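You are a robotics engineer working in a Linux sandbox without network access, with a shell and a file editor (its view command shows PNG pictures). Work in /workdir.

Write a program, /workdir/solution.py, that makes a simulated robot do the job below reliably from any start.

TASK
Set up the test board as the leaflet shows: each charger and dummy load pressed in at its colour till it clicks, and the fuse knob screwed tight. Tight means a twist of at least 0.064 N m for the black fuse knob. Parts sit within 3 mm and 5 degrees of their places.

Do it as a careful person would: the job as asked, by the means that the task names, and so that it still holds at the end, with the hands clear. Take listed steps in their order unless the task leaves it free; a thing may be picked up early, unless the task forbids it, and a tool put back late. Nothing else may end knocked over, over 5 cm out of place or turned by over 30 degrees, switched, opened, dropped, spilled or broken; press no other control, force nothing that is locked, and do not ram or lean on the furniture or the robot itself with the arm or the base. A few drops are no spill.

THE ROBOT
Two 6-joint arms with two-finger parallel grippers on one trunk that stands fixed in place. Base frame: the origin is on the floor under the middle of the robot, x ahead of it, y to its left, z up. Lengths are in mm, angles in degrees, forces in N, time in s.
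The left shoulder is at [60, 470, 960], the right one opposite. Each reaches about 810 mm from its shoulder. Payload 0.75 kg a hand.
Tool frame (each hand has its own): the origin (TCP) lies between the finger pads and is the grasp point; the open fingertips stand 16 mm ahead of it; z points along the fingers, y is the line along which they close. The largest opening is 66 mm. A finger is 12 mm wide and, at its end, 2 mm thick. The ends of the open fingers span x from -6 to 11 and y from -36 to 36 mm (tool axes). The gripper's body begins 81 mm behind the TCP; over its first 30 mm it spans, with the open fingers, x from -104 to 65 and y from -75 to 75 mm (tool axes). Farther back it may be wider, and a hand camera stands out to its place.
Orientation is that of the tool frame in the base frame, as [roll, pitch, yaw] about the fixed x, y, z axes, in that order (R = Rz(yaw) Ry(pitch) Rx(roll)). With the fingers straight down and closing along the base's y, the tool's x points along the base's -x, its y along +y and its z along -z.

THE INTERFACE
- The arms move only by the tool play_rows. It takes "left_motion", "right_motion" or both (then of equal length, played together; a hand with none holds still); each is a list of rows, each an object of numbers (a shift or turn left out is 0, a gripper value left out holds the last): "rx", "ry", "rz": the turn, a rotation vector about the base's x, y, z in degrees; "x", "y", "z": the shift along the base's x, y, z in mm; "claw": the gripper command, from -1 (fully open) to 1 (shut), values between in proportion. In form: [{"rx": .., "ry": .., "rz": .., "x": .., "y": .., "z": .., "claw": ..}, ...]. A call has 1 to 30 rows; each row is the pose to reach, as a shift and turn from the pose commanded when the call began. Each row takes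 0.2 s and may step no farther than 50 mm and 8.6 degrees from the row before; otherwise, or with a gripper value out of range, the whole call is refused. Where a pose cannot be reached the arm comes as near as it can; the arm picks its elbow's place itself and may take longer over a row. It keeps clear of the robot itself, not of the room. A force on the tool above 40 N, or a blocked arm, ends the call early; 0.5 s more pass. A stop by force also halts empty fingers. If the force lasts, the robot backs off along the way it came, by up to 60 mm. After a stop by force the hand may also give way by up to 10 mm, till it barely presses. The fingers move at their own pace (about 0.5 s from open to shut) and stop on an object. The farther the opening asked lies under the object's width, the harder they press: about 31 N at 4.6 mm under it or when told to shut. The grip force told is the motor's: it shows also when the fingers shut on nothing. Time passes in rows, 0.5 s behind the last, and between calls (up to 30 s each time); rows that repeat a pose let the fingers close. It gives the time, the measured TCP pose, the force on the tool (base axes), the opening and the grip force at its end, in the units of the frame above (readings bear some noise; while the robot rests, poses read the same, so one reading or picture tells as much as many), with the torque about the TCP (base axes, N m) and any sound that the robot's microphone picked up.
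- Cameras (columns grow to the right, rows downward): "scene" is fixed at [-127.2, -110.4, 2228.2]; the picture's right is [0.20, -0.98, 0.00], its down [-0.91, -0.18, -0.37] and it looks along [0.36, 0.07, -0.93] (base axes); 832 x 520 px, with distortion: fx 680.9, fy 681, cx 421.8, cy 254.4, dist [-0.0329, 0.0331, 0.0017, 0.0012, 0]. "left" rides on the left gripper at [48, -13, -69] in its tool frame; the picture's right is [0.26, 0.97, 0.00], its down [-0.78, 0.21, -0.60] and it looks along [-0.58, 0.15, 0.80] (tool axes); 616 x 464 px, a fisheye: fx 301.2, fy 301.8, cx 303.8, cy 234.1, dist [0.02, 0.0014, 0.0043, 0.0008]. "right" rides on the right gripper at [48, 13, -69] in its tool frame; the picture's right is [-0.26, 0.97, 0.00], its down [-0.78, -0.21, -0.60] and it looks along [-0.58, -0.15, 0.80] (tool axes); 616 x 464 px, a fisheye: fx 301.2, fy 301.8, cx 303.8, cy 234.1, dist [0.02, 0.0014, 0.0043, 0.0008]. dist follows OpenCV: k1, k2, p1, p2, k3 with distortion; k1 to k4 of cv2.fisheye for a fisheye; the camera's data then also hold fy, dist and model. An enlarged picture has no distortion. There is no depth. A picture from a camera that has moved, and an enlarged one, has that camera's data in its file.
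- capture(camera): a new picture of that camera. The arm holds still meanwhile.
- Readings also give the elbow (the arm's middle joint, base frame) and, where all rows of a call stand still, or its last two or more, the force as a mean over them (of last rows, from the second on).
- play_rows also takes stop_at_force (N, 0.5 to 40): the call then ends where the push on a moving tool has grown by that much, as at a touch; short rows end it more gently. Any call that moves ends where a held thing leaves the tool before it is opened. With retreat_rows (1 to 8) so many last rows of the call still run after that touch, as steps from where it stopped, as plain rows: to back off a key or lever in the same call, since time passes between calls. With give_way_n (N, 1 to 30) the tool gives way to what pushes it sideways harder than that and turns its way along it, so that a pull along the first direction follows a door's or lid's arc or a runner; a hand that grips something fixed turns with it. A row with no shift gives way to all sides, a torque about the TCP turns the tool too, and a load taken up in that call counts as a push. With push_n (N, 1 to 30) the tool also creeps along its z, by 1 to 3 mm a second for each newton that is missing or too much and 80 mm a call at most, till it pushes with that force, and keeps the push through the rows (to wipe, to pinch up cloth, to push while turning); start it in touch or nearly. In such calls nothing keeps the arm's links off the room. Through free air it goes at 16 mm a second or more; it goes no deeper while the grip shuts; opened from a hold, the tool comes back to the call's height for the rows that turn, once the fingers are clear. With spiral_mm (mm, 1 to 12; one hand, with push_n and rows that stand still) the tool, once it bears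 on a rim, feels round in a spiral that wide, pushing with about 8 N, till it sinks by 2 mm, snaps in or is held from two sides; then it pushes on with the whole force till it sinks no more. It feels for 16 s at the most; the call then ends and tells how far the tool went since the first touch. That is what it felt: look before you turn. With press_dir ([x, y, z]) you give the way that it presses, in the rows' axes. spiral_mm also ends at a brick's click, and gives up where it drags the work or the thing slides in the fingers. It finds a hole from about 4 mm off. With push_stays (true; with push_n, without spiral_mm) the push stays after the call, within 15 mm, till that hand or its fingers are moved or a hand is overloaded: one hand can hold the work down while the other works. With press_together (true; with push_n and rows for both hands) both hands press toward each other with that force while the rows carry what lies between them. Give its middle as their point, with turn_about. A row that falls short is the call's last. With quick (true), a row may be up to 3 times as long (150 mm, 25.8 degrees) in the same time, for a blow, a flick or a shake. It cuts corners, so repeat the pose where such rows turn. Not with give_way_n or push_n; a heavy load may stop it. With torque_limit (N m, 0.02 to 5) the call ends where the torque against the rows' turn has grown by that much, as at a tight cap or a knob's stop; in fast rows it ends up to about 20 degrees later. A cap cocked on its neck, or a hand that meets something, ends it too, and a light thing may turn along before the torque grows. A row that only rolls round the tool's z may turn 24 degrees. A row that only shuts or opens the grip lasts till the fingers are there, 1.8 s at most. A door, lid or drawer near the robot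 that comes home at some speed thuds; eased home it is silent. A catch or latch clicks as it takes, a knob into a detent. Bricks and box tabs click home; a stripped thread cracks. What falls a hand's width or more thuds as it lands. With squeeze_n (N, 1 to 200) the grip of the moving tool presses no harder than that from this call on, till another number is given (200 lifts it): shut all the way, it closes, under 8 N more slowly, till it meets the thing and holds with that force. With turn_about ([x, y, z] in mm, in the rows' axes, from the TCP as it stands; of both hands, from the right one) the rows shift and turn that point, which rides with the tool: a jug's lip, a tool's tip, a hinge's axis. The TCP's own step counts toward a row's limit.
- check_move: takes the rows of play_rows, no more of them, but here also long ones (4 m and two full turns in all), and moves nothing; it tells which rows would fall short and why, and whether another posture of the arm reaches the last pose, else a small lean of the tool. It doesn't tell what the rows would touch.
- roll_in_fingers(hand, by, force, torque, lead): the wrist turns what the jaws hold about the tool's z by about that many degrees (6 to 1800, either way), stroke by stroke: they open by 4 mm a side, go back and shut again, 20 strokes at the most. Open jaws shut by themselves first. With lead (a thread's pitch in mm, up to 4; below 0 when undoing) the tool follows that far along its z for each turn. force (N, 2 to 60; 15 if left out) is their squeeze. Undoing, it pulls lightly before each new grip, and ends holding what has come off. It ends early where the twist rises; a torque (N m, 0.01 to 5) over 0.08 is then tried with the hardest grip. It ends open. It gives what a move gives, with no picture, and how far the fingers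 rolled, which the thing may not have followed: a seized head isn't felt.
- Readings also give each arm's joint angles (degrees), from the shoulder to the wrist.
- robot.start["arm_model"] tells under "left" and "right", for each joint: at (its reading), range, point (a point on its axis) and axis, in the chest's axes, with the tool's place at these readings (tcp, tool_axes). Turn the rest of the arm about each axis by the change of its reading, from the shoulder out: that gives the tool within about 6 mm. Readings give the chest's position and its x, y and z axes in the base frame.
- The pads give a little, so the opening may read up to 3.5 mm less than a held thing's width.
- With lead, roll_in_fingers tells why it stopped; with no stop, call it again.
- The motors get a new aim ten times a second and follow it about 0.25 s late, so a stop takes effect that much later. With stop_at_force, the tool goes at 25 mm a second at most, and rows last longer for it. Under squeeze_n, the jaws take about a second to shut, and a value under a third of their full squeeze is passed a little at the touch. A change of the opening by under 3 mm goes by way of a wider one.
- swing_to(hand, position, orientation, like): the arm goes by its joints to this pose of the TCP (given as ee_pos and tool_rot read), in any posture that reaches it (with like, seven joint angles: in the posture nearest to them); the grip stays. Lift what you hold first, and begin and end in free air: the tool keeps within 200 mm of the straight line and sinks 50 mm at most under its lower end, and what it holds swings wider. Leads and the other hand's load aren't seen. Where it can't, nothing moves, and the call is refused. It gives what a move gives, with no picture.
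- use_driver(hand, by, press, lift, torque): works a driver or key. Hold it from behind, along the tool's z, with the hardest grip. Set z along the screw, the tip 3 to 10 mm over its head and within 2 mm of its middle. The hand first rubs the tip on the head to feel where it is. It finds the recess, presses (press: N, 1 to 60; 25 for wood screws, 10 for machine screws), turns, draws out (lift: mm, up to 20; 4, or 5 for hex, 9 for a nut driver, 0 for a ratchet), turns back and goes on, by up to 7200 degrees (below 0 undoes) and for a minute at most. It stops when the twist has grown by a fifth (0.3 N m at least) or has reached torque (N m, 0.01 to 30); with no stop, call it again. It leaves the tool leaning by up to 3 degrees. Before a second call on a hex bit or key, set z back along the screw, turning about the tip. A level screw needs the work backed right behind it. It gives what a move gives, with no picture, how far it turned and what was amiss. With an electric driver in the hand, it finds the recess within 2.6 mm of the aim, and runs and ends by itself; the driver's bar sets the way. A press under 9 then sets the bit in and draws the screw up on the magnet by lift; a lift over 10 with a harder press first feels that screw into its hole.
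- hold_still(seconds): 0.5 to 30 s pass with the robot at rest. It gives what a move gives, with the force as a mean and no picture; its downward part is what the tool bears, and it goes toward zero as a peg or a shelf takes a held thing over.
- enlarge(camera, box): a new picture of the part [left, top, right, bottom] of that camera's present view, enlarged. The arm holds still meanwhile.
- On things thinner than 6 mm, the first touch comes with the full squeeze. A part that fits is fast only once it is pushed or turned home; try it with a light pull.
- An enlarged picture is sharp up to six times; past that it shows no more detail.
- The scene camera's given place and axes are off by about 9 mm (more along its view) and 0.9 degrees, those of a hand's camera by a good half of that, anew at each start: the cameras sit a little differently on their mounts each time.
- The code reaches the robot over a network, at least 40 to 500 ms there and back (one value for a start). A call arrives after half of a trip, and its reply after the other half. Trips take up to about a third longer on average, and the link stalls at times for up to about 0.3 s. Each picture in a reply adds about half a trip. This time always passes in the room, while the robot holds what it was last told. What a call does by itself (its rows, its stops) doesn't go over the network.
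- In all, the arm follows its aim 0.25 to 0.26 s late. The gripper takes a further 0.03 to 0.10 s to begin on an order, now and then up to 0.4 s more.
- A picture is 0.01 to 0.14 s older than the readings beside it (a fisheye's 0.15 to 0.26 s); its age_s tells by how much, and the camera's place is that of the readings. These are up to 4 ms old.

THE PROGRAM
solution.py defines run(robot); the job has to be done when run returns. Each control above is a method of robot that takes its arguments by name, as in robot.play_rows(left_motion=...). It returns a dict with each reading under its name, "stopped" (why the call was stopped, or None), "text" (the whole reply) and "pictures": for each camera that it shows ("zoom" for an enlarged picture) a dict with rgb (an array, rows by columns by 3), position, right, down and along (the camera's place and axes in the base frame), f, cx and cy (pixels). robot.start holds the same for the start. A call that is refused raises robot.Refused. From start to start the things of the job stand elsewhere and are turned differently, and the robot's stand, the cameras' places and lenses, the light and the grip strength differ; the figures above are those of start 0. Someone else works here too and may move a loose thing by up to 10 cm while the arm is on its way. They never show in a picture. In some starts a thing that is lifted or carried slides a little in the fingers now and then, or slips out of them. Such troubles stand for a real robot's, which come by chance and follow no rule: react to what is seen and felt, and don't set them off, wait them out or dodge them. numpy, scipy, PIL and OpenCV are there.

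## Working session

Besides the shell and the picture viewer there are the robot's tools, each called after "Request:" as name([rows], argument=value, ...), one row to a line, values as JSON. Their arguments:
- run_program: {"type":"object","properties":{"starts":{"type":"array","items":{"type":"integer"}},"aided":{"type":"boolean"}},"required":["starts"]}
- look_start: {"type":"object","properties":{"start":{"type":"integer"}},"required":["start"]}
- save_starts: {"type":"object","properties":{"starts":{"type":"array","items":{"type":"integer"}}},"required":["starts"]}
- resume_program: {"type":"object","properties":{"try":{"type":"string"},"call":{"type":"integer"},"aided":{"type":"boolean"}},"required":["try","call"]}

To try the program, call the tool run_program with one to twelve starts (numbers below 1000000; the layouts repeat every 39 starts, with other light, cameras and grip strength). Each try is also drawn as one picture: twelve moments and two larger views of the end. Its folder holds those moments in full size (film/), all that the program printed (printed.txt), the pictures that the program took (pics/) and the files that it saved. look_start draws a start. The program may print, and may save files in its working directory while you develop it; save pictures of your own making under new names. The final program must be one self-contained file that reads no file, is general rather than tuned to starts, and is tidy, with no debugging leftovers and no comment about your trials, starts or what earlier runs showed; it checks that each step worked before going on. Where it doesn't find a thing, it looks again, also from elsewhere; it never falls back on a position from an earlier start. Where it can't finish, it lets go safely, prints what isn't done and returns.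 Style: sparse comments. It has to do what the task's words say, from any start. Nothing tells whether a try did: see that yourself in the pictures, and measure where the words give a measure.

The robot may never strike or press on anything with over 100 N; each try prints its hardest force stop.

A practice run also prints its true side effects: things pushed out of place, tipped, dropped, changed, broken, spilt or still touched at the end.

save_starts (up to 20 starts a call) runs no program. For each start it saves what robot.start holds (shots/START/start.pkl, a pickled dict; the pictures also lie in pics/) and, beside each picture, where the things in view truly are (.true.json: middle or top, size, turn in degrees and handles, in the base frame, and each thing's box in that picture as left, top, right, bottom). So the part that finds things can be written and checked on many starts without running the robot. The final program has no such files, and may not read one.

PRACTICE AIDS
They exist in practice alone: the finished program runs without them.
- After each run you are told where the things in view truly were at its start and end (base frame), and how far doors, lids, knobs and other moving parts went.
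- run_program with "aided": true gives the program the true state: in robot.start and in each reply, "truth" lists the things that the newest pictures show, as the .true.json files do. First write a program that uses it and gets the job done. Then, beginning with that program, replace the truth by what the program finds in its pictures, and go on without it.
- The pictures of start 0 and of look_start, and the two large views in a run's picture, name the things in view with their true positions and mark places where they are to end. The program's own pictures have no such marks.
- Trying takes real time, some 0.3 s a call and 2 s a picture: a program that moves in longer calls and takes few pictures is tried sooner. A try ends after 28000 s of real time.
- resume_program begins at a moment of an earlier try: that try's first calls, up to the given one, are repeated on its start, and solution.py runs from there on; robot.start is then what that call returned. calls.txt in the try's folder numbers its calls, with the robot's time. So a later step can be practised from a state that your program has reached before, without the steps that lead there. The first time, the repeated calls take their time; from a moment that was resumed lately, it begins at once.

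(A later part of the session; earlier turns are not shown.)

```bash
cd /workdir/dev; cat src/j_job.py
```

```text
# ---------------------------------------------------------------- the job

PATIENCE = 20                   # failures allowed for each part
AIMS = (0, 0, 1.3, -1.3)        # how far aside to aim, try by try with one grasp
MOST_TOWS = 10
FUSE_LENGTH = 11.0              # of the knob's stem, up to its thread
THREAD = 4.0                    # how far the knob sinks as it is screwed in
FULL_TURN = 720                 # the degrees that this takes at least
TIGHT = 0.09                    # N m over the twist of the free-running knob; 0.064 is asked for
KNOB_SQUEEZES = (12, 22, 30)    # N: to run the knob in, to tighten it till the fingers slip, and if they slip too soon
PUSHES = {CHARGER: (21, 25), LOAD: (17, 21), KNOB: (4, 4)}      # N, at least and at most
FINGERTIP = np.array([5.0, 0, 16.5])


class Job(Surveyor):
    def __init__(self, robot):
        super().__init__(robot)
        self.tows, self.tows_back, self.placed_for, self.current = 0, 0, None, None
        self.screwed, self.twists, self.tight, self.loose = 0, [], False, False

    # The board

    def haul(self, arm, handle, route):
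        """Draws the gripped board along a route, leading the soft joints by as much force as it proves to need."""
        bench = self.bench
        hold, extra, stride, clicks = inv(bench.board) @ arm.tool, -Z * 3, 10, arm.clicks
        for _ in range(len(route) // 2 + 8):
            here = apply(bench.board, handle)
            length = min(stride, norm(route[-1] - here))
            if length < 6:
                return
            ahead = route[norm(route - here).argmin():]
            way = unit(next((point for point in ahead[1:] if norm(point - here) > stride), route[-1]) - here)
            boards = towed(bench.board, handle, here + np.linspace(0, length, int(length / 5) + 2)[:, None] * way)
            path, commands = arm.joints(boards @ hold), []
            for q, board in zip(path, boards):
                strain = arm.strain(towing_force(board, handle, way) + extra, apply(board @ hold, PAD), q)
                commands.append(q + strain + arm.lead(q, np.clip(10 * unit(path[-1] - path[0]) + strain / 2, -1, 1)))
            ramp = np.linspace(arm.command, commands[0], int(np.abs(commands[0] - arm.command).max() / 1.5) + 2)[1:]
            stopped, pad = arm.play(list(ramp) + commands[1:] + commands[-1:]), apply(arm.tool, PAD)
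            miss = (apply(boards[-1] @ hold, PAD) - pad) * (1, 1, 0)
            bench.set_board(towed(bench.board, handle, here + way * length - miss))
            trace('haul', place_of(bench.board), miss, extra, arm.command - arm.q, arm.width)
            if stopped or not 31 < arm.width < 40:
                raise Trouble("the board does not follow")
            if arm.clicks < clicks:
                return
            give = arm.jacobian(arm.q, pad)[:2] @ np.array([arm.strain(axis, pad) for axis in (X, Y)]).T
            extra[:2] = np.clip(extra[:2] + 0.7 * np.linalg.solve(give + 0.5 * np.eye(2), miss[:2]), -10, 10)
            stride = 40 if miss @ way < 0.6 * length else 10

    def reseat(self, arm, back):
        """Presses the gripped charger down and back upright, since towing pries it up a little."""
        arm.relax()
        self.press(arm, apply(arm.tool, PAD), (18, 26), arm.clicks + self.unlatched(), 0.5 * back - Z)

    def move_board(self, tow):
        """Tows the board by a mounted charger and looks where it has got to."""
        arm, tool, width = tow.arm, self.bench.board @ tow.hold, 2 * CHARGER.half[0]
        opening = width + GAPS[1] + 2
        trace('tow', tow.cost, tow.part.name, arm.side, len(tow.route), tow.route[0], tow.route[-1], tow.hold[2, 2])
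        try:
            self.travel(arm, arm.joints(shifted(tool, Z * 70)), opening)
            self.take(arm, tow.part, tool, opening, [width])
            try:
                self.haul(arm, SOCKETS[tow.part.colour], tow.route)
                self.reseat(arm, unit(tow.route[-2] - tow.route[-1]))
            finally:
                arm.let_go(opening)
        except Trouble as trouble:
            print("Towing failed:", trouble)
            self.recover()
        trace('expected', place_of(self.bench.board))
        self.find_board()
        trace('found', place_of(self.bench.board), gap(self.bench.board, self.bench.home))

    def place_board(self, parts, stuck):
        """Brings the board, if need be, to where the arms can do the work on these parts."""
        while self.tows < MOST_TOWS and any(part.colour in HANDLES for part in self.bench.mounted()):
            tow = Placing(self.bench, self.arms, parts).search(self.random, stuck)
            if tow is None:
                return
            self.tows += 1
            self.move_board(tow)

    def return_board(self):
        self.tows_back += 1
        tow = Homing(self.bench, self.arms).way_home(self.random)
        if tow is not None:
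            self.move_board(tow)

    # Taking and laying down

    def take(self, arm, part, tool, opening, widths):
        """Lowers the fingers from above a tool pose and closes them on the part, which should be of a width between these."""
        above = shifted(tool, Z * 32)
        arm.move(shifted(tool, Z * max(arm.tool[2, 3] - tool[2, 3] - 4, 44)), width=opening)
        arm.move(above, 10)
        arm.settle(above, within=(1.2, 3))
        arm.move(shifted(tool, Z * 2), 6)
        miss = arm.settle(tool, tries=5)
        if miss > 2.8:
            raise Trouble("the fingers did not get down around the " + part.name)
        arm.grip(0)
        trace('gripped', part.name, arm.side, miss, arm.width, widths, arm.q)
        if not min(widths) - 4.5 < arm.width < max(widths) + 2:
            arm.grip(opening)
            raise Trouble("the fingers did not close on the " + part.name)

    def fetch(self, part, plan):
        """Looks from above the grasp and takes the part; returns the plan used, or None if the part has been moved."""
        bench, arm, grasps = self.bench, plan.arm, self.bench.grasps[part.kind]
        back = plan.tool[:3, 2] * (-1, -1, 0)
        shifts = np.array([Z * rise + back * away for rise in (50, 70, 95, 125) for away in (0, 35, 70, 110)])
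        looks = np.array([shifted(plan.tool, shift) for shift in shifts])
        clear = (Relief(bench.heights(), (4,), 6).room(looks, hand_points(OPEN)) > 0) & (arm.slack(looks) > 0)
        merit = arm.sight(looks, apply(part.T, shell(part.kind.low - 6, part.kind.high + 6, 8))) + 2 * clear - norm(shifts) / 600
        misses = bench.misses.setdefault((part, arm), np.zeros(len(grasps.lean)))
        misses[plan.grasp] += 1
        self.travel(arm, arm.joints(looks[np.argmax(merit + self.random.normal(0, 0.06 * part.failures, len(looks)))]), OPEN)
        before = part.T
        bench.refine(arm.look(apply(part.T, corners(part.kind.low + part.kind.tip - 22, part.kind.high + 22))), part)
        trace('refined', part.name, part.sure, gap(before, part.T))
        if not part.sure:
            raise Trouble("the " + part.name + " is no longer where it was")
        misses[plan.grasp] -= 1
        planned, plan = plan, Planner(bench, [arm], part, plan.tool).best(arm, plan.onward, plan.stopover)
        if plan.merit == -np.inf or np.any(np.array(gap(plan.tool, planned.tool)) > (20, 30)):
            return None
        misses[plan.grasp] += 1
        part.sure, part.leads = False, [part.T]
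        self.take(arm, part, plan.tool, plan.opening, (grasps.width[plan.grasp], grasps.span[plan.grasp]))
        trace('plan', grasps.lean[plan.grasp], plan.merit, plan.stopover is not None)
        astray = inv(arm.tool) @ plan.tool
        astray = turned(pose((apply(astray, PAD) - PAD) * (1, 0, 1)), rotvec(astray[:3, :3]) * Y, PAD)
        arm.part, arm.held, arm.tries, part.held = part, astray @ grasps.held[plan.grasp], 0, True
        arm.span = min(round(arm.width + 1), grasps.width[plan.grasp] + 2)
        arm.lift()
        return plan

    def check_grip(self, arm):
        if arm.width < arm.span - 6:
            raise Trouble("the " + arm.part.name + " has slipped")

    def look_at_held(self, arm, more):
        """Finds how the part sits between the fingers, in a picture that also shows some more points."""
        part = arm.part
        view = arm.look(np.vstack([apply(arm.tool @ arm.held, corners(part.kind.low + part.kind.tip - 6, part.kind.high + 6)), more]))
        self.check_grip(arm)
        fit = fit_held(view, part, arm.tool, arm.held)
        trace('held', part.name, fit.share, fit.count, (inv(arm.tool) @ fit.T - arm.held)[:3, 3], rotvec((inv(arm.tool) @ fit.T)[:3, :3] @ arm.held[:3, :3].T))
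        if fit.share > 0.45:
            arm.held = inv(arm.tool) @ fit.T
        for piece in (part.kind.body, part.kind.stem_box):
            view.hide(apply(arm.tool @ arm.held, piece), 5)
        return view

    def release(self, arm, opening):
        part, arm.part = arm.part, None
        part.T = arm.tool @ arm.held
        part.held, part.leads = False, [part.T]
        arm.let_go(opening)

    def lay_down(self, arm, stopover=None):
        part = arm.part
        planner = Planner(self.bench, [], part)
        choices = [[stopover]] * (stopover is not None) + [list(planner.stopovers(self.random, 80, 60, up)) for up in (False, True)]
        target = next(filter(None, (planner.target(arm, poses) for poses in choices)), None)
        if target is None:
            raise Trouble("there is no place to lay down the " + part.name)
        rest, opening = target
        tool = rest @ inv(arm.held)
        self.travel(arm, arm.joints(shifted(tool, Z * 45)))
        self.look_at_held(arm, rest[None, :3, 3])
        tool = (planner.target(arm, [rest]) or (tool @ arm.held,))[0] @ inv(arm.held)
        lowest = min(apply(tool @ arm.held, part.kind.hull)[:, 2].min(), apply(tool, hand_points(arm.span))[:, 2].min())
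        arm.move(shifted(tool, Z * (TABLE + 10 - lowest)), 10)
        arm.move(shifted(tool, Z * (TABLE + 0.5 - lowest)), 4)
        self.release(arm, opening)
        self.bench.misses = {key: misses for key, misses in self.bench.misses.items() if key[0] is not part}

    # Mounting

    def find_seat(self, view, part):
        """Where the part's seat is, as seen in a close view."""
        bench = self.bench
        base = next((other for other in bench.parts if other.kind is CHARGER and other.colour == part.colour), None)
        for other in bench.mounted():
            if other is not base:
                view.hide(apply(other.T, other.kind.body), 8)
        if part.kind is LOAD:
            guesses = base.T, align(view, base, [base.T], 8)[0][1]
            fit = max((fit_part(view, base, T, False, sigma=(4, 4, 0.8, 0.5, 0.5, 1)) for T in guesses), key=Fit.merit)
            board = fit.T @ inv(base.T) @ bench.board
        else:
            fit = max((fit_board(view, bench.board, rough, sigma=(4, 4, 0.8, 0.4, 0.4, 0.6)) for rough in (False, True)), key=Fit.merit)
            board = fit.T
        trace('seat', fit.share, fit.count, (board @ part.seat - bench.board @ part.seat)[:3, 3], rotvec(board[:3, :3] @ bench.board[:3, :3].T))
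        if fit.share < 0.55 or fit.count < 25 or gap(board @ part.seat, bench.board @ part.seat)[0] > 9:
            self.find_board()
            raise Trouble("the seat of the " + part.name + " was not where it should be")
        return board @ part.seat

    def unlatched(self):
        """How many mounted plugs have come loose: each one clicks as it takes and pops as it gives way."""
        return sum(part.kind is not KNOB for part in self.bench.mounted()) - sum(arm.clicks for arm in self.arms)

    def press(self, arm, point, forces, clicks, way=-Z):
        """Presses with the least of the forces, then harder till the arm has heard so many clicks in all; tells whether it has."""
        base, strain, ramp = arm.command.copy(), arm.strain(way, point), list(np.arange(0, forces[0], 2.5)[1:])
        most = max(SHOULDER_END - base[1], 0) / max(strain[1], 1e-3)
        for force in range(forces[0], forces[1] + 1, 4):
            if arm.play([base + strain * min(f, most) for f in ramp + [force] * 3]) or arm.clicks >= clicks:
                break
            ramp = []
        trace('pressed', force, arm.clicks >= clicks)
        return arm.clicks >= clicks

    def vantage(self, arm, entry, seat):
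        """A tool pose over the entry from which the held part doesn't hide its seat."""
        marks = apply(seat, rectangle((0, 0, 0), (18, 12), 0, 6)[:, :3])
        shifts = np.array(list(itertools.product((0, -30, 30), (0, -20, 20, -40, 40), (25, 45, 70)))) @ self.bench.board[:3, :3].T
        ways = np.array([[shifted(entry, shift * (share, share, 1)) for shift in shifts] for share in (1, 0.66, 0.33)])
        clear = (Relief(self.bench.heights(), (6,), 8).room(ways, arm.outline(arm.width)) > 0) & (arm.slack(ways) > 0)
        return ways[0, np.argmax(np.minimum(arm.sight(ways[0], marks, arm.width), 0.7) - norm(shifts) / 160 + 2 * clear.all(0))]

    def plug_in(self, arm, seat, entry):
        """Leads the held part's stem into its hole and presses the part home."""
        part, kind, clicks = arm.part, arm.part.kind, arm.clicks
        sweep = arm.jacobian(arm.q, seat[:3, 3])[:3, 1]
        glide, depth = sweep / sweep[2], kind.stem - THREAD * (kind is KNOB)
        aside = AIMS[arm.tries - 1] * np.cross(entry[:3, 1], Z) + self.random.normal(0, 0.1 * min(part.failures, 7), 3) * (1, 1, 0)
        hover = shifted(entry, glide * 4.5 + aside)

        def tip():
            return apply(inv(seat) @ arm.tool @ arm.held, kind.tip)

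        def enter(level):
            """Passes a rim by a turn of the shoulder alone, so that no other joint's friction can spoil the aim."""
            miss = arm.settle(shifted(hover, -Z * level), apply(arm.held, kind.tip), (0.5, 2.2), 1.3, 12, glide)
            trace('hover', miss, tip(), arm.q)
            if miss > 4:
                raise Trouble("the " + part.name + " could not be lined up")
            arm.go([arm.q + np.eye(6)[1] * (tip()[2] + level + 3) / -sweep[2] * share for share in (0.3, 0.6, 1)], learn=False)
            trace('in', tip())

        def sink(level):
            arm.go(arm.straight(shifted(arm.tool, -Z * (tip()[2] + level)), 3), learn=False)
            trace('down', level, tip())

        over, above = shifted(hover, Z * max(arm.tool[2, 3] - hover[2, 3], 17)), shifted(hover, Z * 14)
        arm.go(np.vstack([arm.straight(over, 14), arm.straight(above, 14, over), arm.straight(shifted(hover, Z), 5, above)]))
        enter(0)
        sink(min(depth, 8))
        if tip()[2] > -3 and (kind is not LOAD or norm(tip()[:2]) > 3):
            raise Trouble("the " + part.name + " did not find its hole")
        if kind is KNOB:
            enter(FUSE_LENGTH)
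        if kind is not LOAD:
            sink(depth)
        clicked = self.press(arm, seat[:3, 3], PUSHES[kind], clicks + 1)
        trace('home', clicked, tip())
        self.check_grip(arm)
        if not (tip()[2] < 2.5 - depth if kind is KNOB else clicked):
            raise Trouble("the " + part.name + " did not go home")

    def insert(self, arm):
        """Puts the held part into its seat, or lays it down if it can't get there as it is held."""
        part, kind, arm.tries = arm.part, arm.part.kind, arm.tries + 1
        planner, seat, looked = Planner(self.bench, [], part), self.bench.board @ part.seat, None
        for _ in range(3):
            error = Z * (seat - self.bench.board @ part.seat)[2, 3]
            target = planner.target(arm, [shifted(seat, -error)], 0.5 if looked is None else 6)
            if target is None:
                return self.lay_down(arm)
            seat, opening = shifted(target[0], error), target[1]
            entry = shifted(seat, Z * kind.stem) @ inv(arm.held)
            if looked is not None and np.all(np.array(gap(entry, looked)) < (12, 9)):
                break
            self.travel(arm, arm.joints(self.vantage(arm, entry, seat)))
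            seat, looked = self.find_seat(self.look_at_held(arm, apply(seat, corners((-45, -45, 0), (45, 45, 0)))), part), entry
        else:
            raise Trouble("the " + part.name + " keeps shifting between the fingers")

        self.plug_in(arm, seat, entry)
        part.done = part.sure = part.sunk = True
        try:
            self.release(arm, opening)
        finally:
            part.T = self.bench.board @ part.seat

    def press_home(self, part):
        """Presses on the top of a mounted part that may have come loose."""
        top, relief = apply(part.T, Z * part.kind.height), Relief(self.bench.heights([part]), above=4)
        tools = np.array([pose(top - R @ FINGERTIP, R) for R in itertools.starmap(
            tool_axes, itertools.product(range(0, 360, 20), range(0, 50, 8), (0, 180)))])
        merits = np.array([rate(arm, tools, np.array(-8), relief)[0] + 6 * -tools[:, 2, 2] for arm in self.arms])
        if merits.max() == -np.inf:
            raise NoWay("the " + part.name + " is out of reach")
        arm, tool = self.arms[merits.max(1).argmax()], tools[merits.max(0).argmax()]
        tool = shifted(tool, Z * (top[2] - apply(tool, hand_points(0))[:, 2].min()))
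        self.travel(arm, arm.joints(shifted(tool, Z * 40)), 0)
        arm.move(shifted(tool, Z * 8), 8)
        arm.settle(shifted(tool, Z * 6), FINGERTIP)
        arm.move(tool, 3, learn=False)
        self.press(arm, top, (13, 21), arm.clicks + self.unlatched())
        arm.move(shifted(tool, Z * 50), 10, learn=False)

    def find_knob(self, arm, knob):
        """How far the mounted knob is from where it should be, judged by the board around it."""
        bench, view = self.bench, arm.look(apply(knob.T, corners((-40, -40, 0), (40, 40, 18))))
        for other in bench.mounted():
            if other is not knob:
                view.hide(apply(other.T, other.kind.body), 8)
        around = copy.copy(view)
        around.hide(apply(knob.T, KNOB.body * (1, 1, 1.25)), 2)
        board = max((fit_board(around, shifted(bench.board, (x, y, 0)), prior=bench.board, sigma=(4, 4, 3, 0.6, 0.6, 0.6))
                     for x, y in itertools.product((-4, 0, 4), repeat=2)), key=Fit.merit)
        fit = max((fit_edges([view], lambda eye: KNOB.plain_edges(eye, False), shifted(board.T @ knob.seat, Z * rise), (5, 3, 2, 2),
                             (0.7, 0.7, 1.5, 1, 1, 1)) for rise in (0, THREAD / 2, THREAD)), key=Fit.merit)
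        trace('knob', fit.share, board.share, board.count, (board.T @ knob.seat - knob.T)[:3, 3], (fit.T - board.T @ knob.seat)[:3, 3], arm.side)
        if board.share < 0.6 or fit.share < 0.45:
            if not self.seated(knob, self.find_board()):
                self.mark_unseated(knob)
            raise Trouble("the knob was not seen in its holder")
        return (board.T @ knob.seat - knob.T)[:3, 3]

    def tighten(self, knob):
        """Screws the knob in by strokes of the wrist alone, till the fingers slip on it."""
        turns = np.arange(42, -43, -6)
        tools = self.bench.board @ screwing_tools(turns)
        options = []
        for arm in self.arms:
            runs = ndimage.label((arm.slack(tools) > 1.5) & (arm.slack(pose(Z * 50) @ tools) > 0))[0]
            options += [(min(np.sum(runs == k), 10), arm.slack(tools[runs == k]).mean(), arm, runs == k) for k in range(1, runs.max() + 1)]
        count, _, arm, chosen = max(options + [(0, 0, None, None)], key=lambda option: option[:2])
        if count < 4:
            self.placed_for = None
            raise Trouble("the knob is out of reach")
        tool, stroke = tools[chosen][0], np.ptp(turns[chosen])
        self.travel(arm, arm.joints(shifted(tools[chosen][chosen.sum() // 2], Z * 55)), OPEN)
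        tool = shifted(tool, self.find_knob(arm, knob) * (1, 1, 0.5))
        arm.move(shifted(tool, Z * 50), width=38)
        arm.move(shifted(tool, Z * 24), 8)
        arm.settle(shifted(tool, Z * 22), Z * 10, (1, 3))
        arm.move(shifted(tool, Z), 6)
        base, roll = None, np.eye(6)[5]
        try:
            for _ in range(max(FULL_TURN - self.screwed, 0) // stroke + 14):
                if base is None or gap(arm.tool, tool)[0] > 4:
                    arm.grip(38)
                    if arm.settle(tool, Z * 10, (0.7, 1.5), 1.2) > 3:
                        raise Trouble("the fingers did not get down around the knob")
                    base = arm.q + arm.lead(arm.q)
                turn = stroke if self.screwed + stroke < FULL_TURN else min(stroke, 30)
                start = base + roll * (stroke - turn) / 2
                steps = [(arm.command, 36), (start, 36), (start, 36), (start, 0), (start, 0)] + [(start + roll * turn, 0)] * 2
                squeeze = KNOB_SQUEEZES[int(self.screwed + turn > FULL_TURN) + int(self.screwed > 1.4 * FULL_TURN)]
                if arm.play(*zip(*steps), squeeze_n=squeeze) or arm.width < 21:
                    break
                self.screwed += turn
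                self.twists.append((self.screwed, -arm.torque @ arm.tool[:3, 2]))
                trace('stroke', self.screwed, arm.width, self.twists[-1][1], (arm.command - arm.q)[5], arm.tool[:3, 3] - tool[:3, 3])
                free, late = ([twist for turned_by, twist in self.twists if (turned_by > FULL_TURN) == after] for after in (False, True))
                self.tight = len(late) >= 4 and np.mean(late[-4:]) > np.median(free) + TIGHT
                if self.tight:
                    break
        finally:
            arm.grip(38, squeeze_n=200)
        arm.lift()
        if not self.tight:
            raise Trouble("the knob did not get tight")

    # The order of the work

    def mark_unseated(self, part):
        print("The", part.name, "has left its seat.")
        part.done, part.sure, part.astray, part.leads = False, False, True, []
        if part.kind is KNOB:
            self.screwed, self.twists, self.tight = 0, [], False

    def check_mounted(self):
        """Looks whether the topmost plug of each colour is still in its seat; any that isn't is to be mounted again."""
        view = self.find_board()
        for colour in COLOURS:
            for part in [part for part in self.bench.mounted()[::-1] if part.colour == colour]:
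                if self.seated(part, view):
                    break
                self.mark_unseated(part)
                self.arms[0].clicks += min(self.unlatched(), 0)

    def secure(self):
        """Presses the plugs home again, beginning with those nearest to the hand that was last at work."""
        hand = max(self.arms, key=lambda arm: norm(arm.q - PARKED)).tool[:3, 3]
        self.check_mounted()
        tops = {part.colour: part for part in self.bench.mounted() if part.kind is not KNOB}
        for part in sorted(tops.values(), key=lambda part: norm(part.T[:3, 3] - hand)):
            if self.unlatched() > 0:
                with contextlib.suppress(NoWay):
                    self.press_home(part)
        self.loose |= self.unlatched() > 0
        self.arms[0].clicks += self.unlatched()

    def recover(self):
        """Brings the hands up into free air after something went wrong."""
        for arm in self.arms:
            part = arm.part
            if part is not None:
                arm.grip(0)
                part.T = arm.tool @ arm.held
                if arm.width < 2.5:
                    arm.part, part.held, part.sure, part.astray, part.leads = None, False, False, True, []
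                    part.T[2, 3] = TABLE
                elif arm.width < arm.span - 6:
                    arm.span, arm.tries, part.astray = round(arm.width + 1), len(AIMS), True
            if arm.tool[2, 3] < 900:
                start = arm.tool
                for rise in (12, 30, 55):
                    arm.follow(arm.straight(shifted(start, Z * rise), 8), learn=False)

    def advance(self, parts):
        """Takes the next step with one of the parts."""
        bench = self.bench
        for arm in self.arms:
            if arm.part is not None:
                self.current = arm.part
                return self.insert(arm) if arm.tries < len(AIMS) else self.lay_down(arm)
        waiting = [part for part in bench.parts if not part.done and part.failures < PATIENCE]
        for self.current in sorted(waiting, key=lambda part: 0 if part.T is None else -part.T[1, 3]):
            self.find(self.current)
            if self.current.done:
                return
        self.current = min(parts, key=lambda part: part.failures)
        stage = parts[0].kind, [part for part in bench.parts[:5] if part.done and part.colour in HANDLES]
        if self.placed_for != stage:
            stuck, self.placed_for = self.placed_for is None, stage
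            self.place_board(waiting, stuck)
        planners = [Planner(bench, self.arms, part) for part in parts]
        plans = [planner.direct() for planner in planners]
        if max(plan.merit for plan in plans) < 3:
            plans = [max(plan, planner.indirect(self.random), key=lambda p: p.merit - 16 * (p.stopover is not None))
                     for plan, planner in zip(plans, planners)]
        first = np.argmax([plan.merit - 3 * part.failures + HANDLES.get(part.colour, 0) * (part.kind is CHARGER)
                           for plan, part in zip(plans, parts)])
        plan, self.current = plans[first], parts[first]
        if plan.merit == -np.inf:
            self.placed_for, bench.clutter, bench.ground = None, max(bench.clutter - 35, 35), None
            bench.grasps[self.current.kind] = Grasps(self.current.kind, self.random)
            raise Trouble("there is no way to mount the " + self.current.name)
        plan = self.fetch(self.current, plan)
        if plan is None:
            self.current.failures += 0.3
        elif plan.stopover is None:
            self.insert(plan.arm)
        else:
            self.current.failures += 0.5
            self.lay_down(plan.arm, plan.stopover)

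    def pending(self):
        """The parts of the leaflet's earliest step that isn't finished."""
        parts = self.bench.parts
        ready = [part for part in parts if not part.done and part.failures < PATIENCE and
                 (part.kind is not LOAD or parts[COLOURS.index(part.colour)].done)]
        return [part for part in ready if part.kind is ready[0].kind]

    def work(self):
        knob, prepared, checked, setbacks = self.bench.parts[-1], False, [], 0
        for _ in range(220):
            self.current = None
            try:
                if not prepared:
                    self.prepare()
                    prepared = True
                elif self.unlatched() > 0 and not any(arm.part for arm in self.arms):
                    self.secure()
                elif self.pending():
                    self.advance(self.pending())
                elif knob.done and not self.tight and knob.failures < PATIENCE:
                    self.current = knob
                    if self.placed_for is None:
                        self.place_board([], True)
                    self.tighten(knob)
                elif checked != self.bench.mounted():
                    checked = self.bench.mounted()
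                    self.check_mounted()
                elif self.bench.displaced() and self.tows_back < MOST_TOWS:
                    self.return_board()
                else:
                    return
            except (Trouble, ValueError, cv2.error) as trouble:
                print("Trying again:", trouble)
                if self.current is not None:
                    self.current.failures += 1
                elif (setbacks := setbacks + 1) > PATIENCE:
                    return
                self.recover()

    def finish(self):
        """Lays down what is still held, takes the hands away and tells how the job stands."""
        for arm in sorted(self.arms, key=lambda arm: arm.part is None):
            for _ in range(3):
                try:
                    if arm.part is not None:
                        self.lay_down(arm)
                    if norm(arm.q - PARKED) > 8:
                        self.park(arm)
                except Trouble:
                    self.recover()
        undone = ["the " + part.name + " is not mounted" for part in self.bench.parts if not part.done]
        undone += ["a plug may be loose"] * self.loose + ["the knob is not tight"] * (not self.tight)
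        undone += ["the board is not back in its place"] * self.bench.displaced()
        print("Not done: " + ", ".join(undone) if undone else "The board is set up.")


def run(robot):
    job = Job(robot)
    try:
        job.work()
    finally:
        job.finish()
```

```bash
cd /workdir/dev; cat src/h_tow.py; cat src/f_bench.py
```

```text
# ---------------------------------------------------------------- moving the board

BOARD_RIM = rectangle((0, 0, 0), BOARD_HALF, 0, 16)[:, :3]
HANDLES = {"red": 5, "green": 4, "white": 2}        # the chargers that can tow the board, and how well
FEET = 172.0                    # from the board's middle to the feet at either end
MOST_TWIST = 8.0                # N m that towing may ask of an arm's waist


def towed(boards, handle, points):
    """The board's poses when a point of it is drawn a short way; the feet at the other end trail behind."""
    feet = -X * FEET * np.sign(handle[0])
    yaw = heading(points - (boards @ np.r_[feet, 1])[..., :3]) - heading(handle - feet)
    return board_pose(np.concatenate([(points - spin(2, yaw) @ handle)[..., :2], yaw[..., None]], -1))


def towing_force(boards, handle, way):
    """Roughly what it takes to draw that point along the directions way."""
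    axis = boards[..., :3, 0]
    along = (way * axis).sum(-1, keepdims=True)
    return 4200 / (FEET + abs(handle[0])) * (way - along * axis) + 11 * (along + np.tanh(3 * along)) * axis


@dataclass
class Tow:
    """A way to move the board to the pose goal; hold is the tool's pose in the board's frame, and route the way of the charger."""
    cost: float
    part: Part
    arm: Arm
    hold: np.ndarray
    route: np.ndarray
    goal: np.ndarray


class Placing:
    """Judges places of the board by how well the arms could do the remaining work there."""

    def __init__(self, bench, arms, parts, margin=2):
        self.bench, self.arms, self.parts, self.margin = bench, arms, parts, margin
        self.needs = [self.ways(part) for part in parts]
        self.handles = [part for part in bench.mounted() if part.kind is CHARGER and part.colour in HANDLES]
        self.screwing = screwing_tools((-40, -20, 0, 20, 40))
        heights = bench.heights(["board"] + bench.mounted())
        self.relief, self.free = Relief(heights, (10,), 8), ndimage.distance_transform_edt(heights < TABLE + 3) * CELL

    def holds(self, part, usable, neighbours):
        """The tool poses, in the board's frame, that hold a seated part and keep clear of its neighbours."""
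        grasps, board = self.bench.grasps[part.kind], self.bench.board
        heights = np.zeros(GRID.shape[:2], np.float32)
        for other in sorted(neighbours, key=lambda other: other.seat[2, 3]):
            body = apply(board @ other.seat, other.kind.body)
            heights[footprint(body)] = body[:, 2].max()
        k = np.unique(np.c_[grasps.width, grasps.lean, grasps.held[:, 1, :2].round()][usable], axis=0, return_index=True)[1]
        tools = part.seat @ grasps.turns[::3 if part.kind is KNOB else 1, None] @ grasps.holding[usable][k]
        clear = np.zeros(tools.shape[:2], bool)
        for j, width in enumerate(grasps.width[usable][k]):
            clear[:, j] = Relief(heights, (self.margin,)).room(board @ tools[:, j], hand_points(width + GAPS[1])) > 0
        return tools[clear]

    def ways(self, part):
        """How the part could be brought to its seat, as (arm, tool poses, added cost)."""
        grasps, found = self.bench.grasps[part.kind], []
        cleared = copy.copy(self.bench)
        cleared.parts = [other for other in self.bench.parts if other.done or not other.sunk]
        picks = Planner(cleared, self.arms, part).picks
        neighbours = [other for other in self.bench.parts[:5 if part.kind is CHARGER else 10] if other is not part]
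        laid = (grasps.lean > 35) & (grasps.lean < 50) & (grasps.width == 2 * part.kind.half[0])
        for arm in self.arms:
            for usable, cost in ((picks[arm][0] > 0.5, 0), (laid, 4 if part.kind is CHARGER else 9)):
                found.append((arm, self.holds(part, usable & grasps.fits, neighbours), cost))
        return sorted((way for way in found if len(way[1])), key=lambda way: way[2])

    def costs(self, boards):
        def cost(slack):
            return 0.25 * np.clip(11 - slack, 0, None) + (slack < 4) * (20 + 0.5 * (4 - slack))
        total = np.min([cost(np.sort(arm.slack(boards[:, None] @ self.screwing))[:, 2]) for arm in self.arms], 0) * 2
        for part, ways in zip(self.parts, self.needs):
            best = np.full(len(boards), 500.0)
            for arm, tools, extra in ways:
                open_ = best > extra
                best[open_] = np.minimum(best[open_], extra + cost(arm.slack(boards[open_, None] @ tools).max(1)))
            beside = (np.linalg.inv(boards) @ np.r_[apply(part.T, part.kind.middle), 1])[:, :2]
            room = norm(np.clip(np.abs(beside) - BOARD_HALF, 0, None))
            total += best + np.interp(room, (40, 150), (1 if part.sunk else 3 + 8 * part.failures, 0))
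        return total

    def routes(self, start, handle, random, count=500, steps=30, step=15.0):
        """Ways with one bend for a point of the board: directions, board poses, and how far the board has room."""
        first, bend, corner = random.uniform((-180, -110, 0), (180, 110, 16), (count, 3)).T[..., None]
        ways = spin(2, first + bend * (np.arange(steps) > corner))[..., 0]
        boards = [np.tile(start, (count, 1, 1))]
        for k in range(1, steps):
            boards.append(towed(boards[-1], handle, (boards[-1] @ np.r_[handle, 1])[:, :3] + step * ways[:, k]))
        boards = np.stack(boards, 1)
        room = self.free[cells(BOARD_RIM @ np.swapaxes(boards[..., :3, :3], -1, -2) + boards[..., None, :3, 3])]
        return ways, boards, np.minimum.accumulate(np.all(room >= np.minimum(room[0, 0] - 2, 18), -1), 1)

    def best_tow(self, start, part, random, judge, cost):
        """The way to tow the board by a mounted charger that the judge finds cheapest, if it is below the given cost."""
        handle, grasps = SOCKETS[part.colour], self.bench.grasps[CHARGER]
        holds = self.holds(part, grasps.fits & (grasps.width == 2 * CHARGER.half[0]), [p for p in self.bench.mounted() if p is not part])
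        ways, boards, roomy = self.routes(start, handle, random)
        points = (boards @ np.r_[handle, 1])[..., :3]
        slack = np.zeros((len(self.arms),) + roomy.shape + (len(holds),))
        for own, arm in zip(slack, self.arms):
            twist = np.abs(np.cross(points - shoulder(arm.side), towing_force(boards, handle, ways))[..., 2]) / 1000
            able = np.minimum.accumulate(roomy & (twist < MOST_TWIST), 1)
            own[able] = np.minimum(arm.slack(boards[able][:, None] @ holds), arm.slack(pose(Z * 50) @ start @ holds) + 4)
        slack = np.minimum.accumulate(slack, 2)
        route, end = np.nonzero(slack.max((0, 3), initial=0)[:, 2:].T > 4)[::-1]
        if not len(route):
            return None
        places = np.c_[points[route, end + 2, :2] / 20, heading(boards[route, end + 2, :3, 0]) / 4].round()
        distinct = np.unique(places, axis=0, return_index=True)[1]
        route, end = route[distinct], end[distinct] + 2
        costs = judge(boards[route, end]) + 5 + 0.15 * end
        for k in [k for k in np.argsort(costs)[:40] if costs[k] < cost]:
            own = slack[:, route[k], end[k]]
            merit = np.where(own > 4, np.minimum(own, 12) - 10 * holds[:, 2, 2], 0)
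            for side, hold in zip(*np.unravel_index(np.argsort(-merit, None)[:min(4, np.sum(own > 4))], own.shape)):
                if self.relief.room(boards[route[k], :end[k] + 1] @ holds[hold], hand_points(44)).min() > 0:
                    return Tow(costs[k], part, self.arms[side], holds[hold], points[route[k], :end[k] + 1], boards[route[k], end[k]])
        return None

    def improve(self, start, random, cost):
        best = None
        for part in self.handles if cost > 7 else ():
            best = self.best_tow(start, part, random, self.costs, best.cost if best else cost) or best
        return best

    def first_of_two(self, random, cost):
        """A tow that opens the way for a second one, if both together are below the given cost."""
        best = None
        for part in np.resize(self.handles, 21) if cost > 22 else ():
            first = self.best_tow(self.bench.board, part, random, lambda boards: random.uniform(0, 200, len(boards)), np.inf)
            second = first and self.improve(first.goal, random, cost - 12)
            if second:
                best, cost = first, second.cost + 12
                trace('two-step', cost)
        return best

    def search(self, random, stuck):
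        """The best tow, or as a last resort the first of two; None if the board lies well enough."""
        cost = self.costs(self.bench.board[None])[0]
        trace('cost now', cost)
        best = self.improve(self.bench.board, random, cost)
        if best is None and (stuck or len(self.handles) == len(HANDLES)):
            return self.first_of_two(random, cost)
        return best


class Homing(Placing):
    """Judges places of the finished board by how far they are from where it was found."""

    def __init__(self, bench, arms):
        super().__init__(bench, arms, [], margin=5)

    def costs(self, boards):
        away = inv(self.bench.home) @ boards
        return 0.7 * np.clip(norm(away[:, :2, 3]) - 18, 0, None) + 1.6 * np.clip(np.abs(heading(away[:, :3, 0])) - 14, 0, None)

    def way_home(self, random):
        cost = self.costs(self.bench.board[None])[0]
        best = self.improve(self.bench.board, random, cost)
        return self.first_of_two(random, best.cost if best else cost) or best

# ---------------------------------------------------------------- the bench

GRID_LOW, GRID_HIGH, CELL = np.array([0.0, -800]), np.array([1000.0, 900]), 2.0
GRID = np.stack(np.meshgrid(*(np.arange(a, b, CELL) for a, b in zip(GRID_LOW, GRID_HIGH)), [TABLE], indexing="ij"), -1)[:, :, 0]
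BLOCK_HALF, BLOCK_TOP = np.array([75.0, 100]), TABLE + 26
BLOCK_BOX = corners((*-BLOCK_HALF, -26), (*BLOCK_HALF, 0))
ROLL_TOP = TABLE + 48
ROLL_BOX = np.vstack([circle(Z * z, 60.5, 24)[:, :3] for z in (0, -48)])


def paint_block(x, y):
    inner = (np.abs(x) < BLOCK_HALF[0]) & (np.abs(y) < BLOCK_HALF[1])
    ring = (np.abs(x) < BLOCK_HALF[0] + 24) & (np.abs(y) < BLOCK_HALF[1] + 24) & ~inner
    return {"block": inner / inner.sum() - ring / ring.sum(), "bench": (ring / ring.sum() - inner / inner.sum()) / 2}


def paint_roll(x, y):
    ring = np.abs(np.hypot(x, y) - 52) < 8
    rest = (np.hypot(x, y) < 76) & ~ring
    return {"yellow": ring / ring.sum() - rest / rest.sum() / 2}


def cells(points):
    index = np.clip(np.round((points[..., :2] - GRID_LOW) / CELL).astype(int), 0, np.array(GRID.shape[:2]) - 1)
    return index[..., 0], index[..., 1]


def footprint(points):
    out = np.zeros(GRID.shape[:2], np.uint8)
    outline = cv2.convexHull(((points[:, :2] - GRID_LOW) / CELL)[:, ::-1].astype(np.float32))
    return cv2.fillConvexPoly(out, np.round(outline * 8).astype(np.int32), 1, shift=3) > 0


class Relief:
    """Heights over the bench, grown sideways by several margins."""

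    def __init__(self, heights, margins=(2, 4, 6, 10), above=2.5):
        self.margins = np.array(margins)
        self.layers = np.dstack([cv2.dilate(heights, disc(m / CELL)) for m in margins]) + np.float32(above)

    def room(self, tools, points):
        """The widest margin that the points keep at each tool pose, or 0."""
        if not tools.size:
            return np.zeros(tools.shape[:-2])
        rows = np.moveaxis(tools[..., :3, :], -2, 0).reshape(3, -1, 4).astype(np.float32)
        x, y, z = rows @ np.vstack([points.T, np.ones(len(points))]).astype(np.float32)
        under = cv2.remap(self.layers, (y - float(GRID_LOW[1])) / CELL, (x - float(GRID_LOW[0])) / CELL, cv2.INTER_NEAREST,
                          borderMode=cv2.BORDER_REPLICATE).reshape(z.shape + (-1,))
        return np.max([(z > under[..., k]).all(1) * m for k, m in enumerate(self.margins)], 0).reshape(tools.shape[:-2])


class Bench:
    """Where the things are, and which parts of the bench have been seen bare."""

    def __init__(self):
        self.board, self.home, self.blocks, self.roll = None, None, [], None
        self.parts = [Part(kind, colour) for kind in (CHARGER, LOAD) for colour in COLOURS] + [Part(KNOB, "black")]
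        self.seen, self.bare = np.zeros((2,) + GRID.shape[:2], bool)
        self.clutter, self.ground, self.misses = 105, None, {}
        self.grasps = {kind: Grasps(kind) for kind in SPOTS}

    def mounted(self):
        return [part for part in self.parts if part.done]

    def displaced(self):
        """Whether the board is away from where it was found."""
        return self.home is not None and bool(np.any(np.array(gap(self.board, self.home)) > (42, 26)))

    def set_board(self, T):
        for part in self.mounted():
            part.T = T @ inv(self.board) @ part.T
        self.board = T

    def solids(self, without=()):
        """The convex pieces of all known things."""
        found = [apply(T, BLOCK_BOX) for T in self.blocks]
        found += [apply(T, box) for T, box, name in ((self.board, BOARD_BOX, "board"), (self.roll, ROLL_BOX, "roll"))
                  if T is not None and name not in without]
        return found + [apply(part.T, piece) for part in self.parts if part.T is not None and not part.held and part not in without
                        for piece in (part.kind.body, part.kind.stem_box)]

    def find_blocks(self, views):
        edges, fits = rectangle((0, 0, 0), BLOCK_HALF, 4, 5), []
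        for view in views:
            for place, score in TopView(view, BLOCK_TOP, (150, -600), (900, 700), 5.0).matches(paint_block, 160, np.arange(0, 180, 5.0), 3):
                if score > 0.6:
                    T = flat_pose(place[0], place[1], BLOCK_TOP, place[2])
                    fits.append(fit_edges([view], lambda eye: edges, T, (12, 8, 5, 3, 2), (15, 15, 0.5, 0.3, 0.3, 6)))
        found = []
        for T in [fit.T for fit in sorted(fits, key=Fit.merit, reverse=True) if fit.merit() > 0.4 * len(edges)] + self.blocks:
            if all(gap(T, other)[0] > 150 for other in found):
                found.append(T)
        self.blocks = found[:2]

    def find_roll(self, views):
        found = [TopView(view, ROLL_TOP, (150, -600), (900, 800), 3.0).matches(paint_roll, 78, np.zeros(1), 1)[0] for view in views]
        place, score = max(found, key=lambda item: item[1])
        if score > 0.45:
            self.roll = flat_pose(place[0], place[1], ROLL_TOP, 0)

    def levels(self, view, pixel):
        """The levels on which something that shows at a pixel may rest, and whether they have holes."""
        found, covered = [], False
        for T, half in [(T, BLOCK_HALF) for T in self.blocks] + [(self.board, BOARD_HALF)]:
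            outside = (np.abs(apply(inv(T), view.on_level(pixel, T[2, 3] + 20))[:2]) - half).max()
            found += [(T[2, 3], True)] * int(outside < 8)
            covered |= outside < -25
        return found + [(TABLE, False)] * int(not covered)

    def patches(self, view, part):
        """The middles of the patches of colour that could be this part."""
        mask = (view.material(part.colour) & (view.hidden == 0)).astype(np.uint8)
        mask = cv2.morphologyEx(mask, cv2.MORPH_OPEN, disc(max(1, 1.3 * view.bench_scale)))
        ground = view.material("bench") | (view.material("white") | view.material("grey")) & part.astray
        for solid in self.solids():
            ground |= view.mask(solid) > 0
        count, labels, stats, middles = cv2.connectedComponentsWithStats(mask)
        for k in range(1, count):
            scale = view.scale(view.on_level(middles[k], TABLE + 25))
            on_bench = view.ray(middles[k])[2] < -0.4 and np.all(np.abs(view.on_level(middles[k], TABLE + 25)[:2] - (520, 0)) < (360, 660))
            if part.kind.areas[0] < stats[k, cv2.CC_STAT_AREA] / scale ** 2 < part.kind.areas[1] and on_bench:
                distance = cv2.distanceTransform((labels != k).astype(np.uint8), cv2.DIST_L2, 3) / scale
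                ring = (distance > 5) & (distance < 14)
                if ground[ring].sum() > 0.45 * (ground | (view.hidden == 0))[ring].sum():
                    yield middles[k]

    def uncluttered(self, view):
        """The same view without the colours of the board, the tape roll and the parts already mounted, and without sheen on black."""
        def cover(places, low, high):
            return sum(view.mask(apply(self.board, corners(place + low, place + high))) for place in places) > 0
        view, sockets = copy.copy(view), SOCKETS.values()
        view.material("bench")
        view.ignored = dict.fromkeys(COLOURS + ("black",), cover(sockets, (-27, -46, 0), (27, -26, 0)))
        for name, own in (("white", cover(sockets, (-26, -22, 0), (26, 22, 0))), ("black", cover([FUSE], (-18, -18, 0), (18, 18, 0)))):
            astray = any(part.astray and part.colour == name and not part.done for part in self.parts)
            view.ignored[name] = view.ignored[name] | (own if astray else view.mask(apply(self.board, BOARD_BOX * 1.02)) > 0)
        if self.roll is not None:
            for name in ("yellow", "white", "black"):
                view.ignored[name] = view.ignored[name] | (view.mask(apply(self.roll, ROLL_BOX * 1.04)) > 0)
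        for part in self.mounted():
            view.ignored[part.colour] = view.ignored[part.colour] | (view.mask(apply(part.T, part.kind.body * 1.15)) > 0)
        view.masks = {name: mask & ~view.ignored.get(name, np.False_) for name, mask in view.masks.items()}
        black = (view.masks["black"] & (view.hidden == 0)).astype(np.uint8)
        view.masks["black"] = cv2.morphologyEx(black, cv2.MORPH_CLOSE, disc(min(6 * view.bench_scale, 30))) > 0
        return view

    def leads(self, views, parts):
        """What could be the parts in the views, as (score, part, fit), the likeliest first."""
        found = []
        for view in map(self.uncluttered, views):
            for part in parts:
                for pixel in self.patches(view, part):
                    score, fit = recognise(view, part, pixel, self.levels(view, pixel))
                    if score > 0.7:
                        shown = view.free(view.project(apply(fit.T, part.kind.shell))).mean()
                        found.append((score - 1 + shown, part, fit))
        return sorted(found, key=lambda lead: -lead[0])

    def observe(self, views):
        """Takes in wide views. Parts that stand plainly in a block are known from them; the rest get leads."""
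        self.find_blocks(views)
        self.find_roll(views)
        parts, placed = [part for part in self.parts if not part.done and not part.held], []
        for score, part, fit in self.leads(views, parts):
            middle = apply(fit.T, part.kind.middle)
            if any(other.colour == part.colour and norm(middle - spot) < 32 for other, spot in placed):
                continue
            first = all(other is not part for other, _ in placed)
            placed.append((part, middle))
            if first and part.sure and score > 1.45 and 10 < norm(middle - apply(part.T, part.kind.middle)) < 160:
                part.sure = False
            if first and not part.sure:
                part.T, part.sunk, part.leads = fit.T, fit.sunk, []
                part.sure = fit.sunk and score > 1.45 and fit.T[2, 3] < BLOCK_TOP + 3
            part.leads += [fit.T] * (not part.sure and len(part.leads) < 4)
        for view in views:
            self.note_bare(view)

    def confirm(self, view, part):
        """Finds a part in a close view, in whatever way it rests."""
        leads = self.leads([view], [part])
        part.sure = bool(leads) and leads[0][0] > 1.35 - 0.05 * min(part.failures, 4)
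        if part.sure:
            part.T, part.sunk, part.leads = leads[0][2].T, leads[0][2].sunk, []

    def refine(self, view, part):
        """Corrects a part's pose in a close view; if it isn't there, it may be elsewhere in the picture."""
        view = self.uncluttered(view)
        guesses = part.T, align(view, part, [part.T], 14)[0][1]
        fit = fit_resting(view, part, guesses, part.sunk, (6, 6, 1, 1.2, 1.2, 8), (6, 6, 3, 5, 5, 8))
        if fit.share + fit.tint > 1.45 or (fit.share > 0.7 - 0.02 * min(part.failures, 4) and fit.tint > 0.15 and gap(fit.T, part.T)[0] < 6):
            part.T = fit.T
        else:
            self.confirm(view, part)

    def shows(self, view, part):
        """Whether a mounted part can be made out in its seat."""
        view = copy.copy(view)
        for other in self.mounted():
            if other is not part and (other.colour != part.colour or other.kind is LOAD) and \
                    norm(apply(other.T, other.kind.middle) - view.eye) < norm(apply(part.T, part.kind.middle) - view.eye):
                view.hide(apply(other.T, other.kind.body))
        fit = max((fit_edges([view], lambda eye: part.kind.plain_edges(eye, False), shifted(part.T, Z * rise), (5, 3, 2, 2),
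                             (1.2, 1.2, 0.6, 1, 1, 1)) for rise in (0, 2, 4)), key=Fit.merit)
        trace('shows', part.name, fit.share, fit.count, (fit.T - part.T)[:3, 3])
        return fit.share > (0.68 if part.kind is KNOB else 0.55) and fit.count > 45

    def note_bare(self, view):
        known = np.zeros_like(view.hidden)
        for solid in self.solids():
            known |= view.mask(solid)
        known = cv2.dilate(known, disc(2 + 4 * view.bench_scale))
        pixels = view.project(GRID)
        seen = view.free(pixels) & ((GRID - view.eye) @ view.T[:3, 2] > 10)
        self.seen, self.ground = self.seen | seen, None
        self.bare |= seen & (sample((view.material("bench") | known).astype(np.uint8), pixels) > 0)

    def surroundings(self):
        """What isn't known counts as tall, and as rising farther back, where it joins the things behind and beside the bench."""
        unknown = cv2.morphologyEx((~self.bare).astype(np.uint8), cv2.MORPH_OPEN, disc(3)) > 0
        labels = ndimage.label(unknown)[0]
        x, y = GRID[..., 0], GRID[..., 1]
        tall = (labels == labels[-1, 0]) & unknown & ((x > 600) | (y > 560) | (self.seen & (x > 330)))
        slope = np.clip(2 * CELL * cv2.distanceTransform(tall.astype(np.uint8), cv2.DIST_L2, 3), self.clutter, 320)
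        rise = np.select([tall & (y > 600), tall, x < 185, unknown & (x > 290)], [2000, slope, 95, 55], unknown * 6.0)
        return (TABLE + rise).astype(np.float32)

    def heights(self, without=()):
        if self.ground is None:
            self.ground = self.surroundings()
        heights = self.ground.copy()
        for solid in self.solids(without):
            covered = footprint(solid)
            np.maximum(heights, solid[:, 2].max(), out=heights, where=covered, casting="unsafe")
        return heights
```

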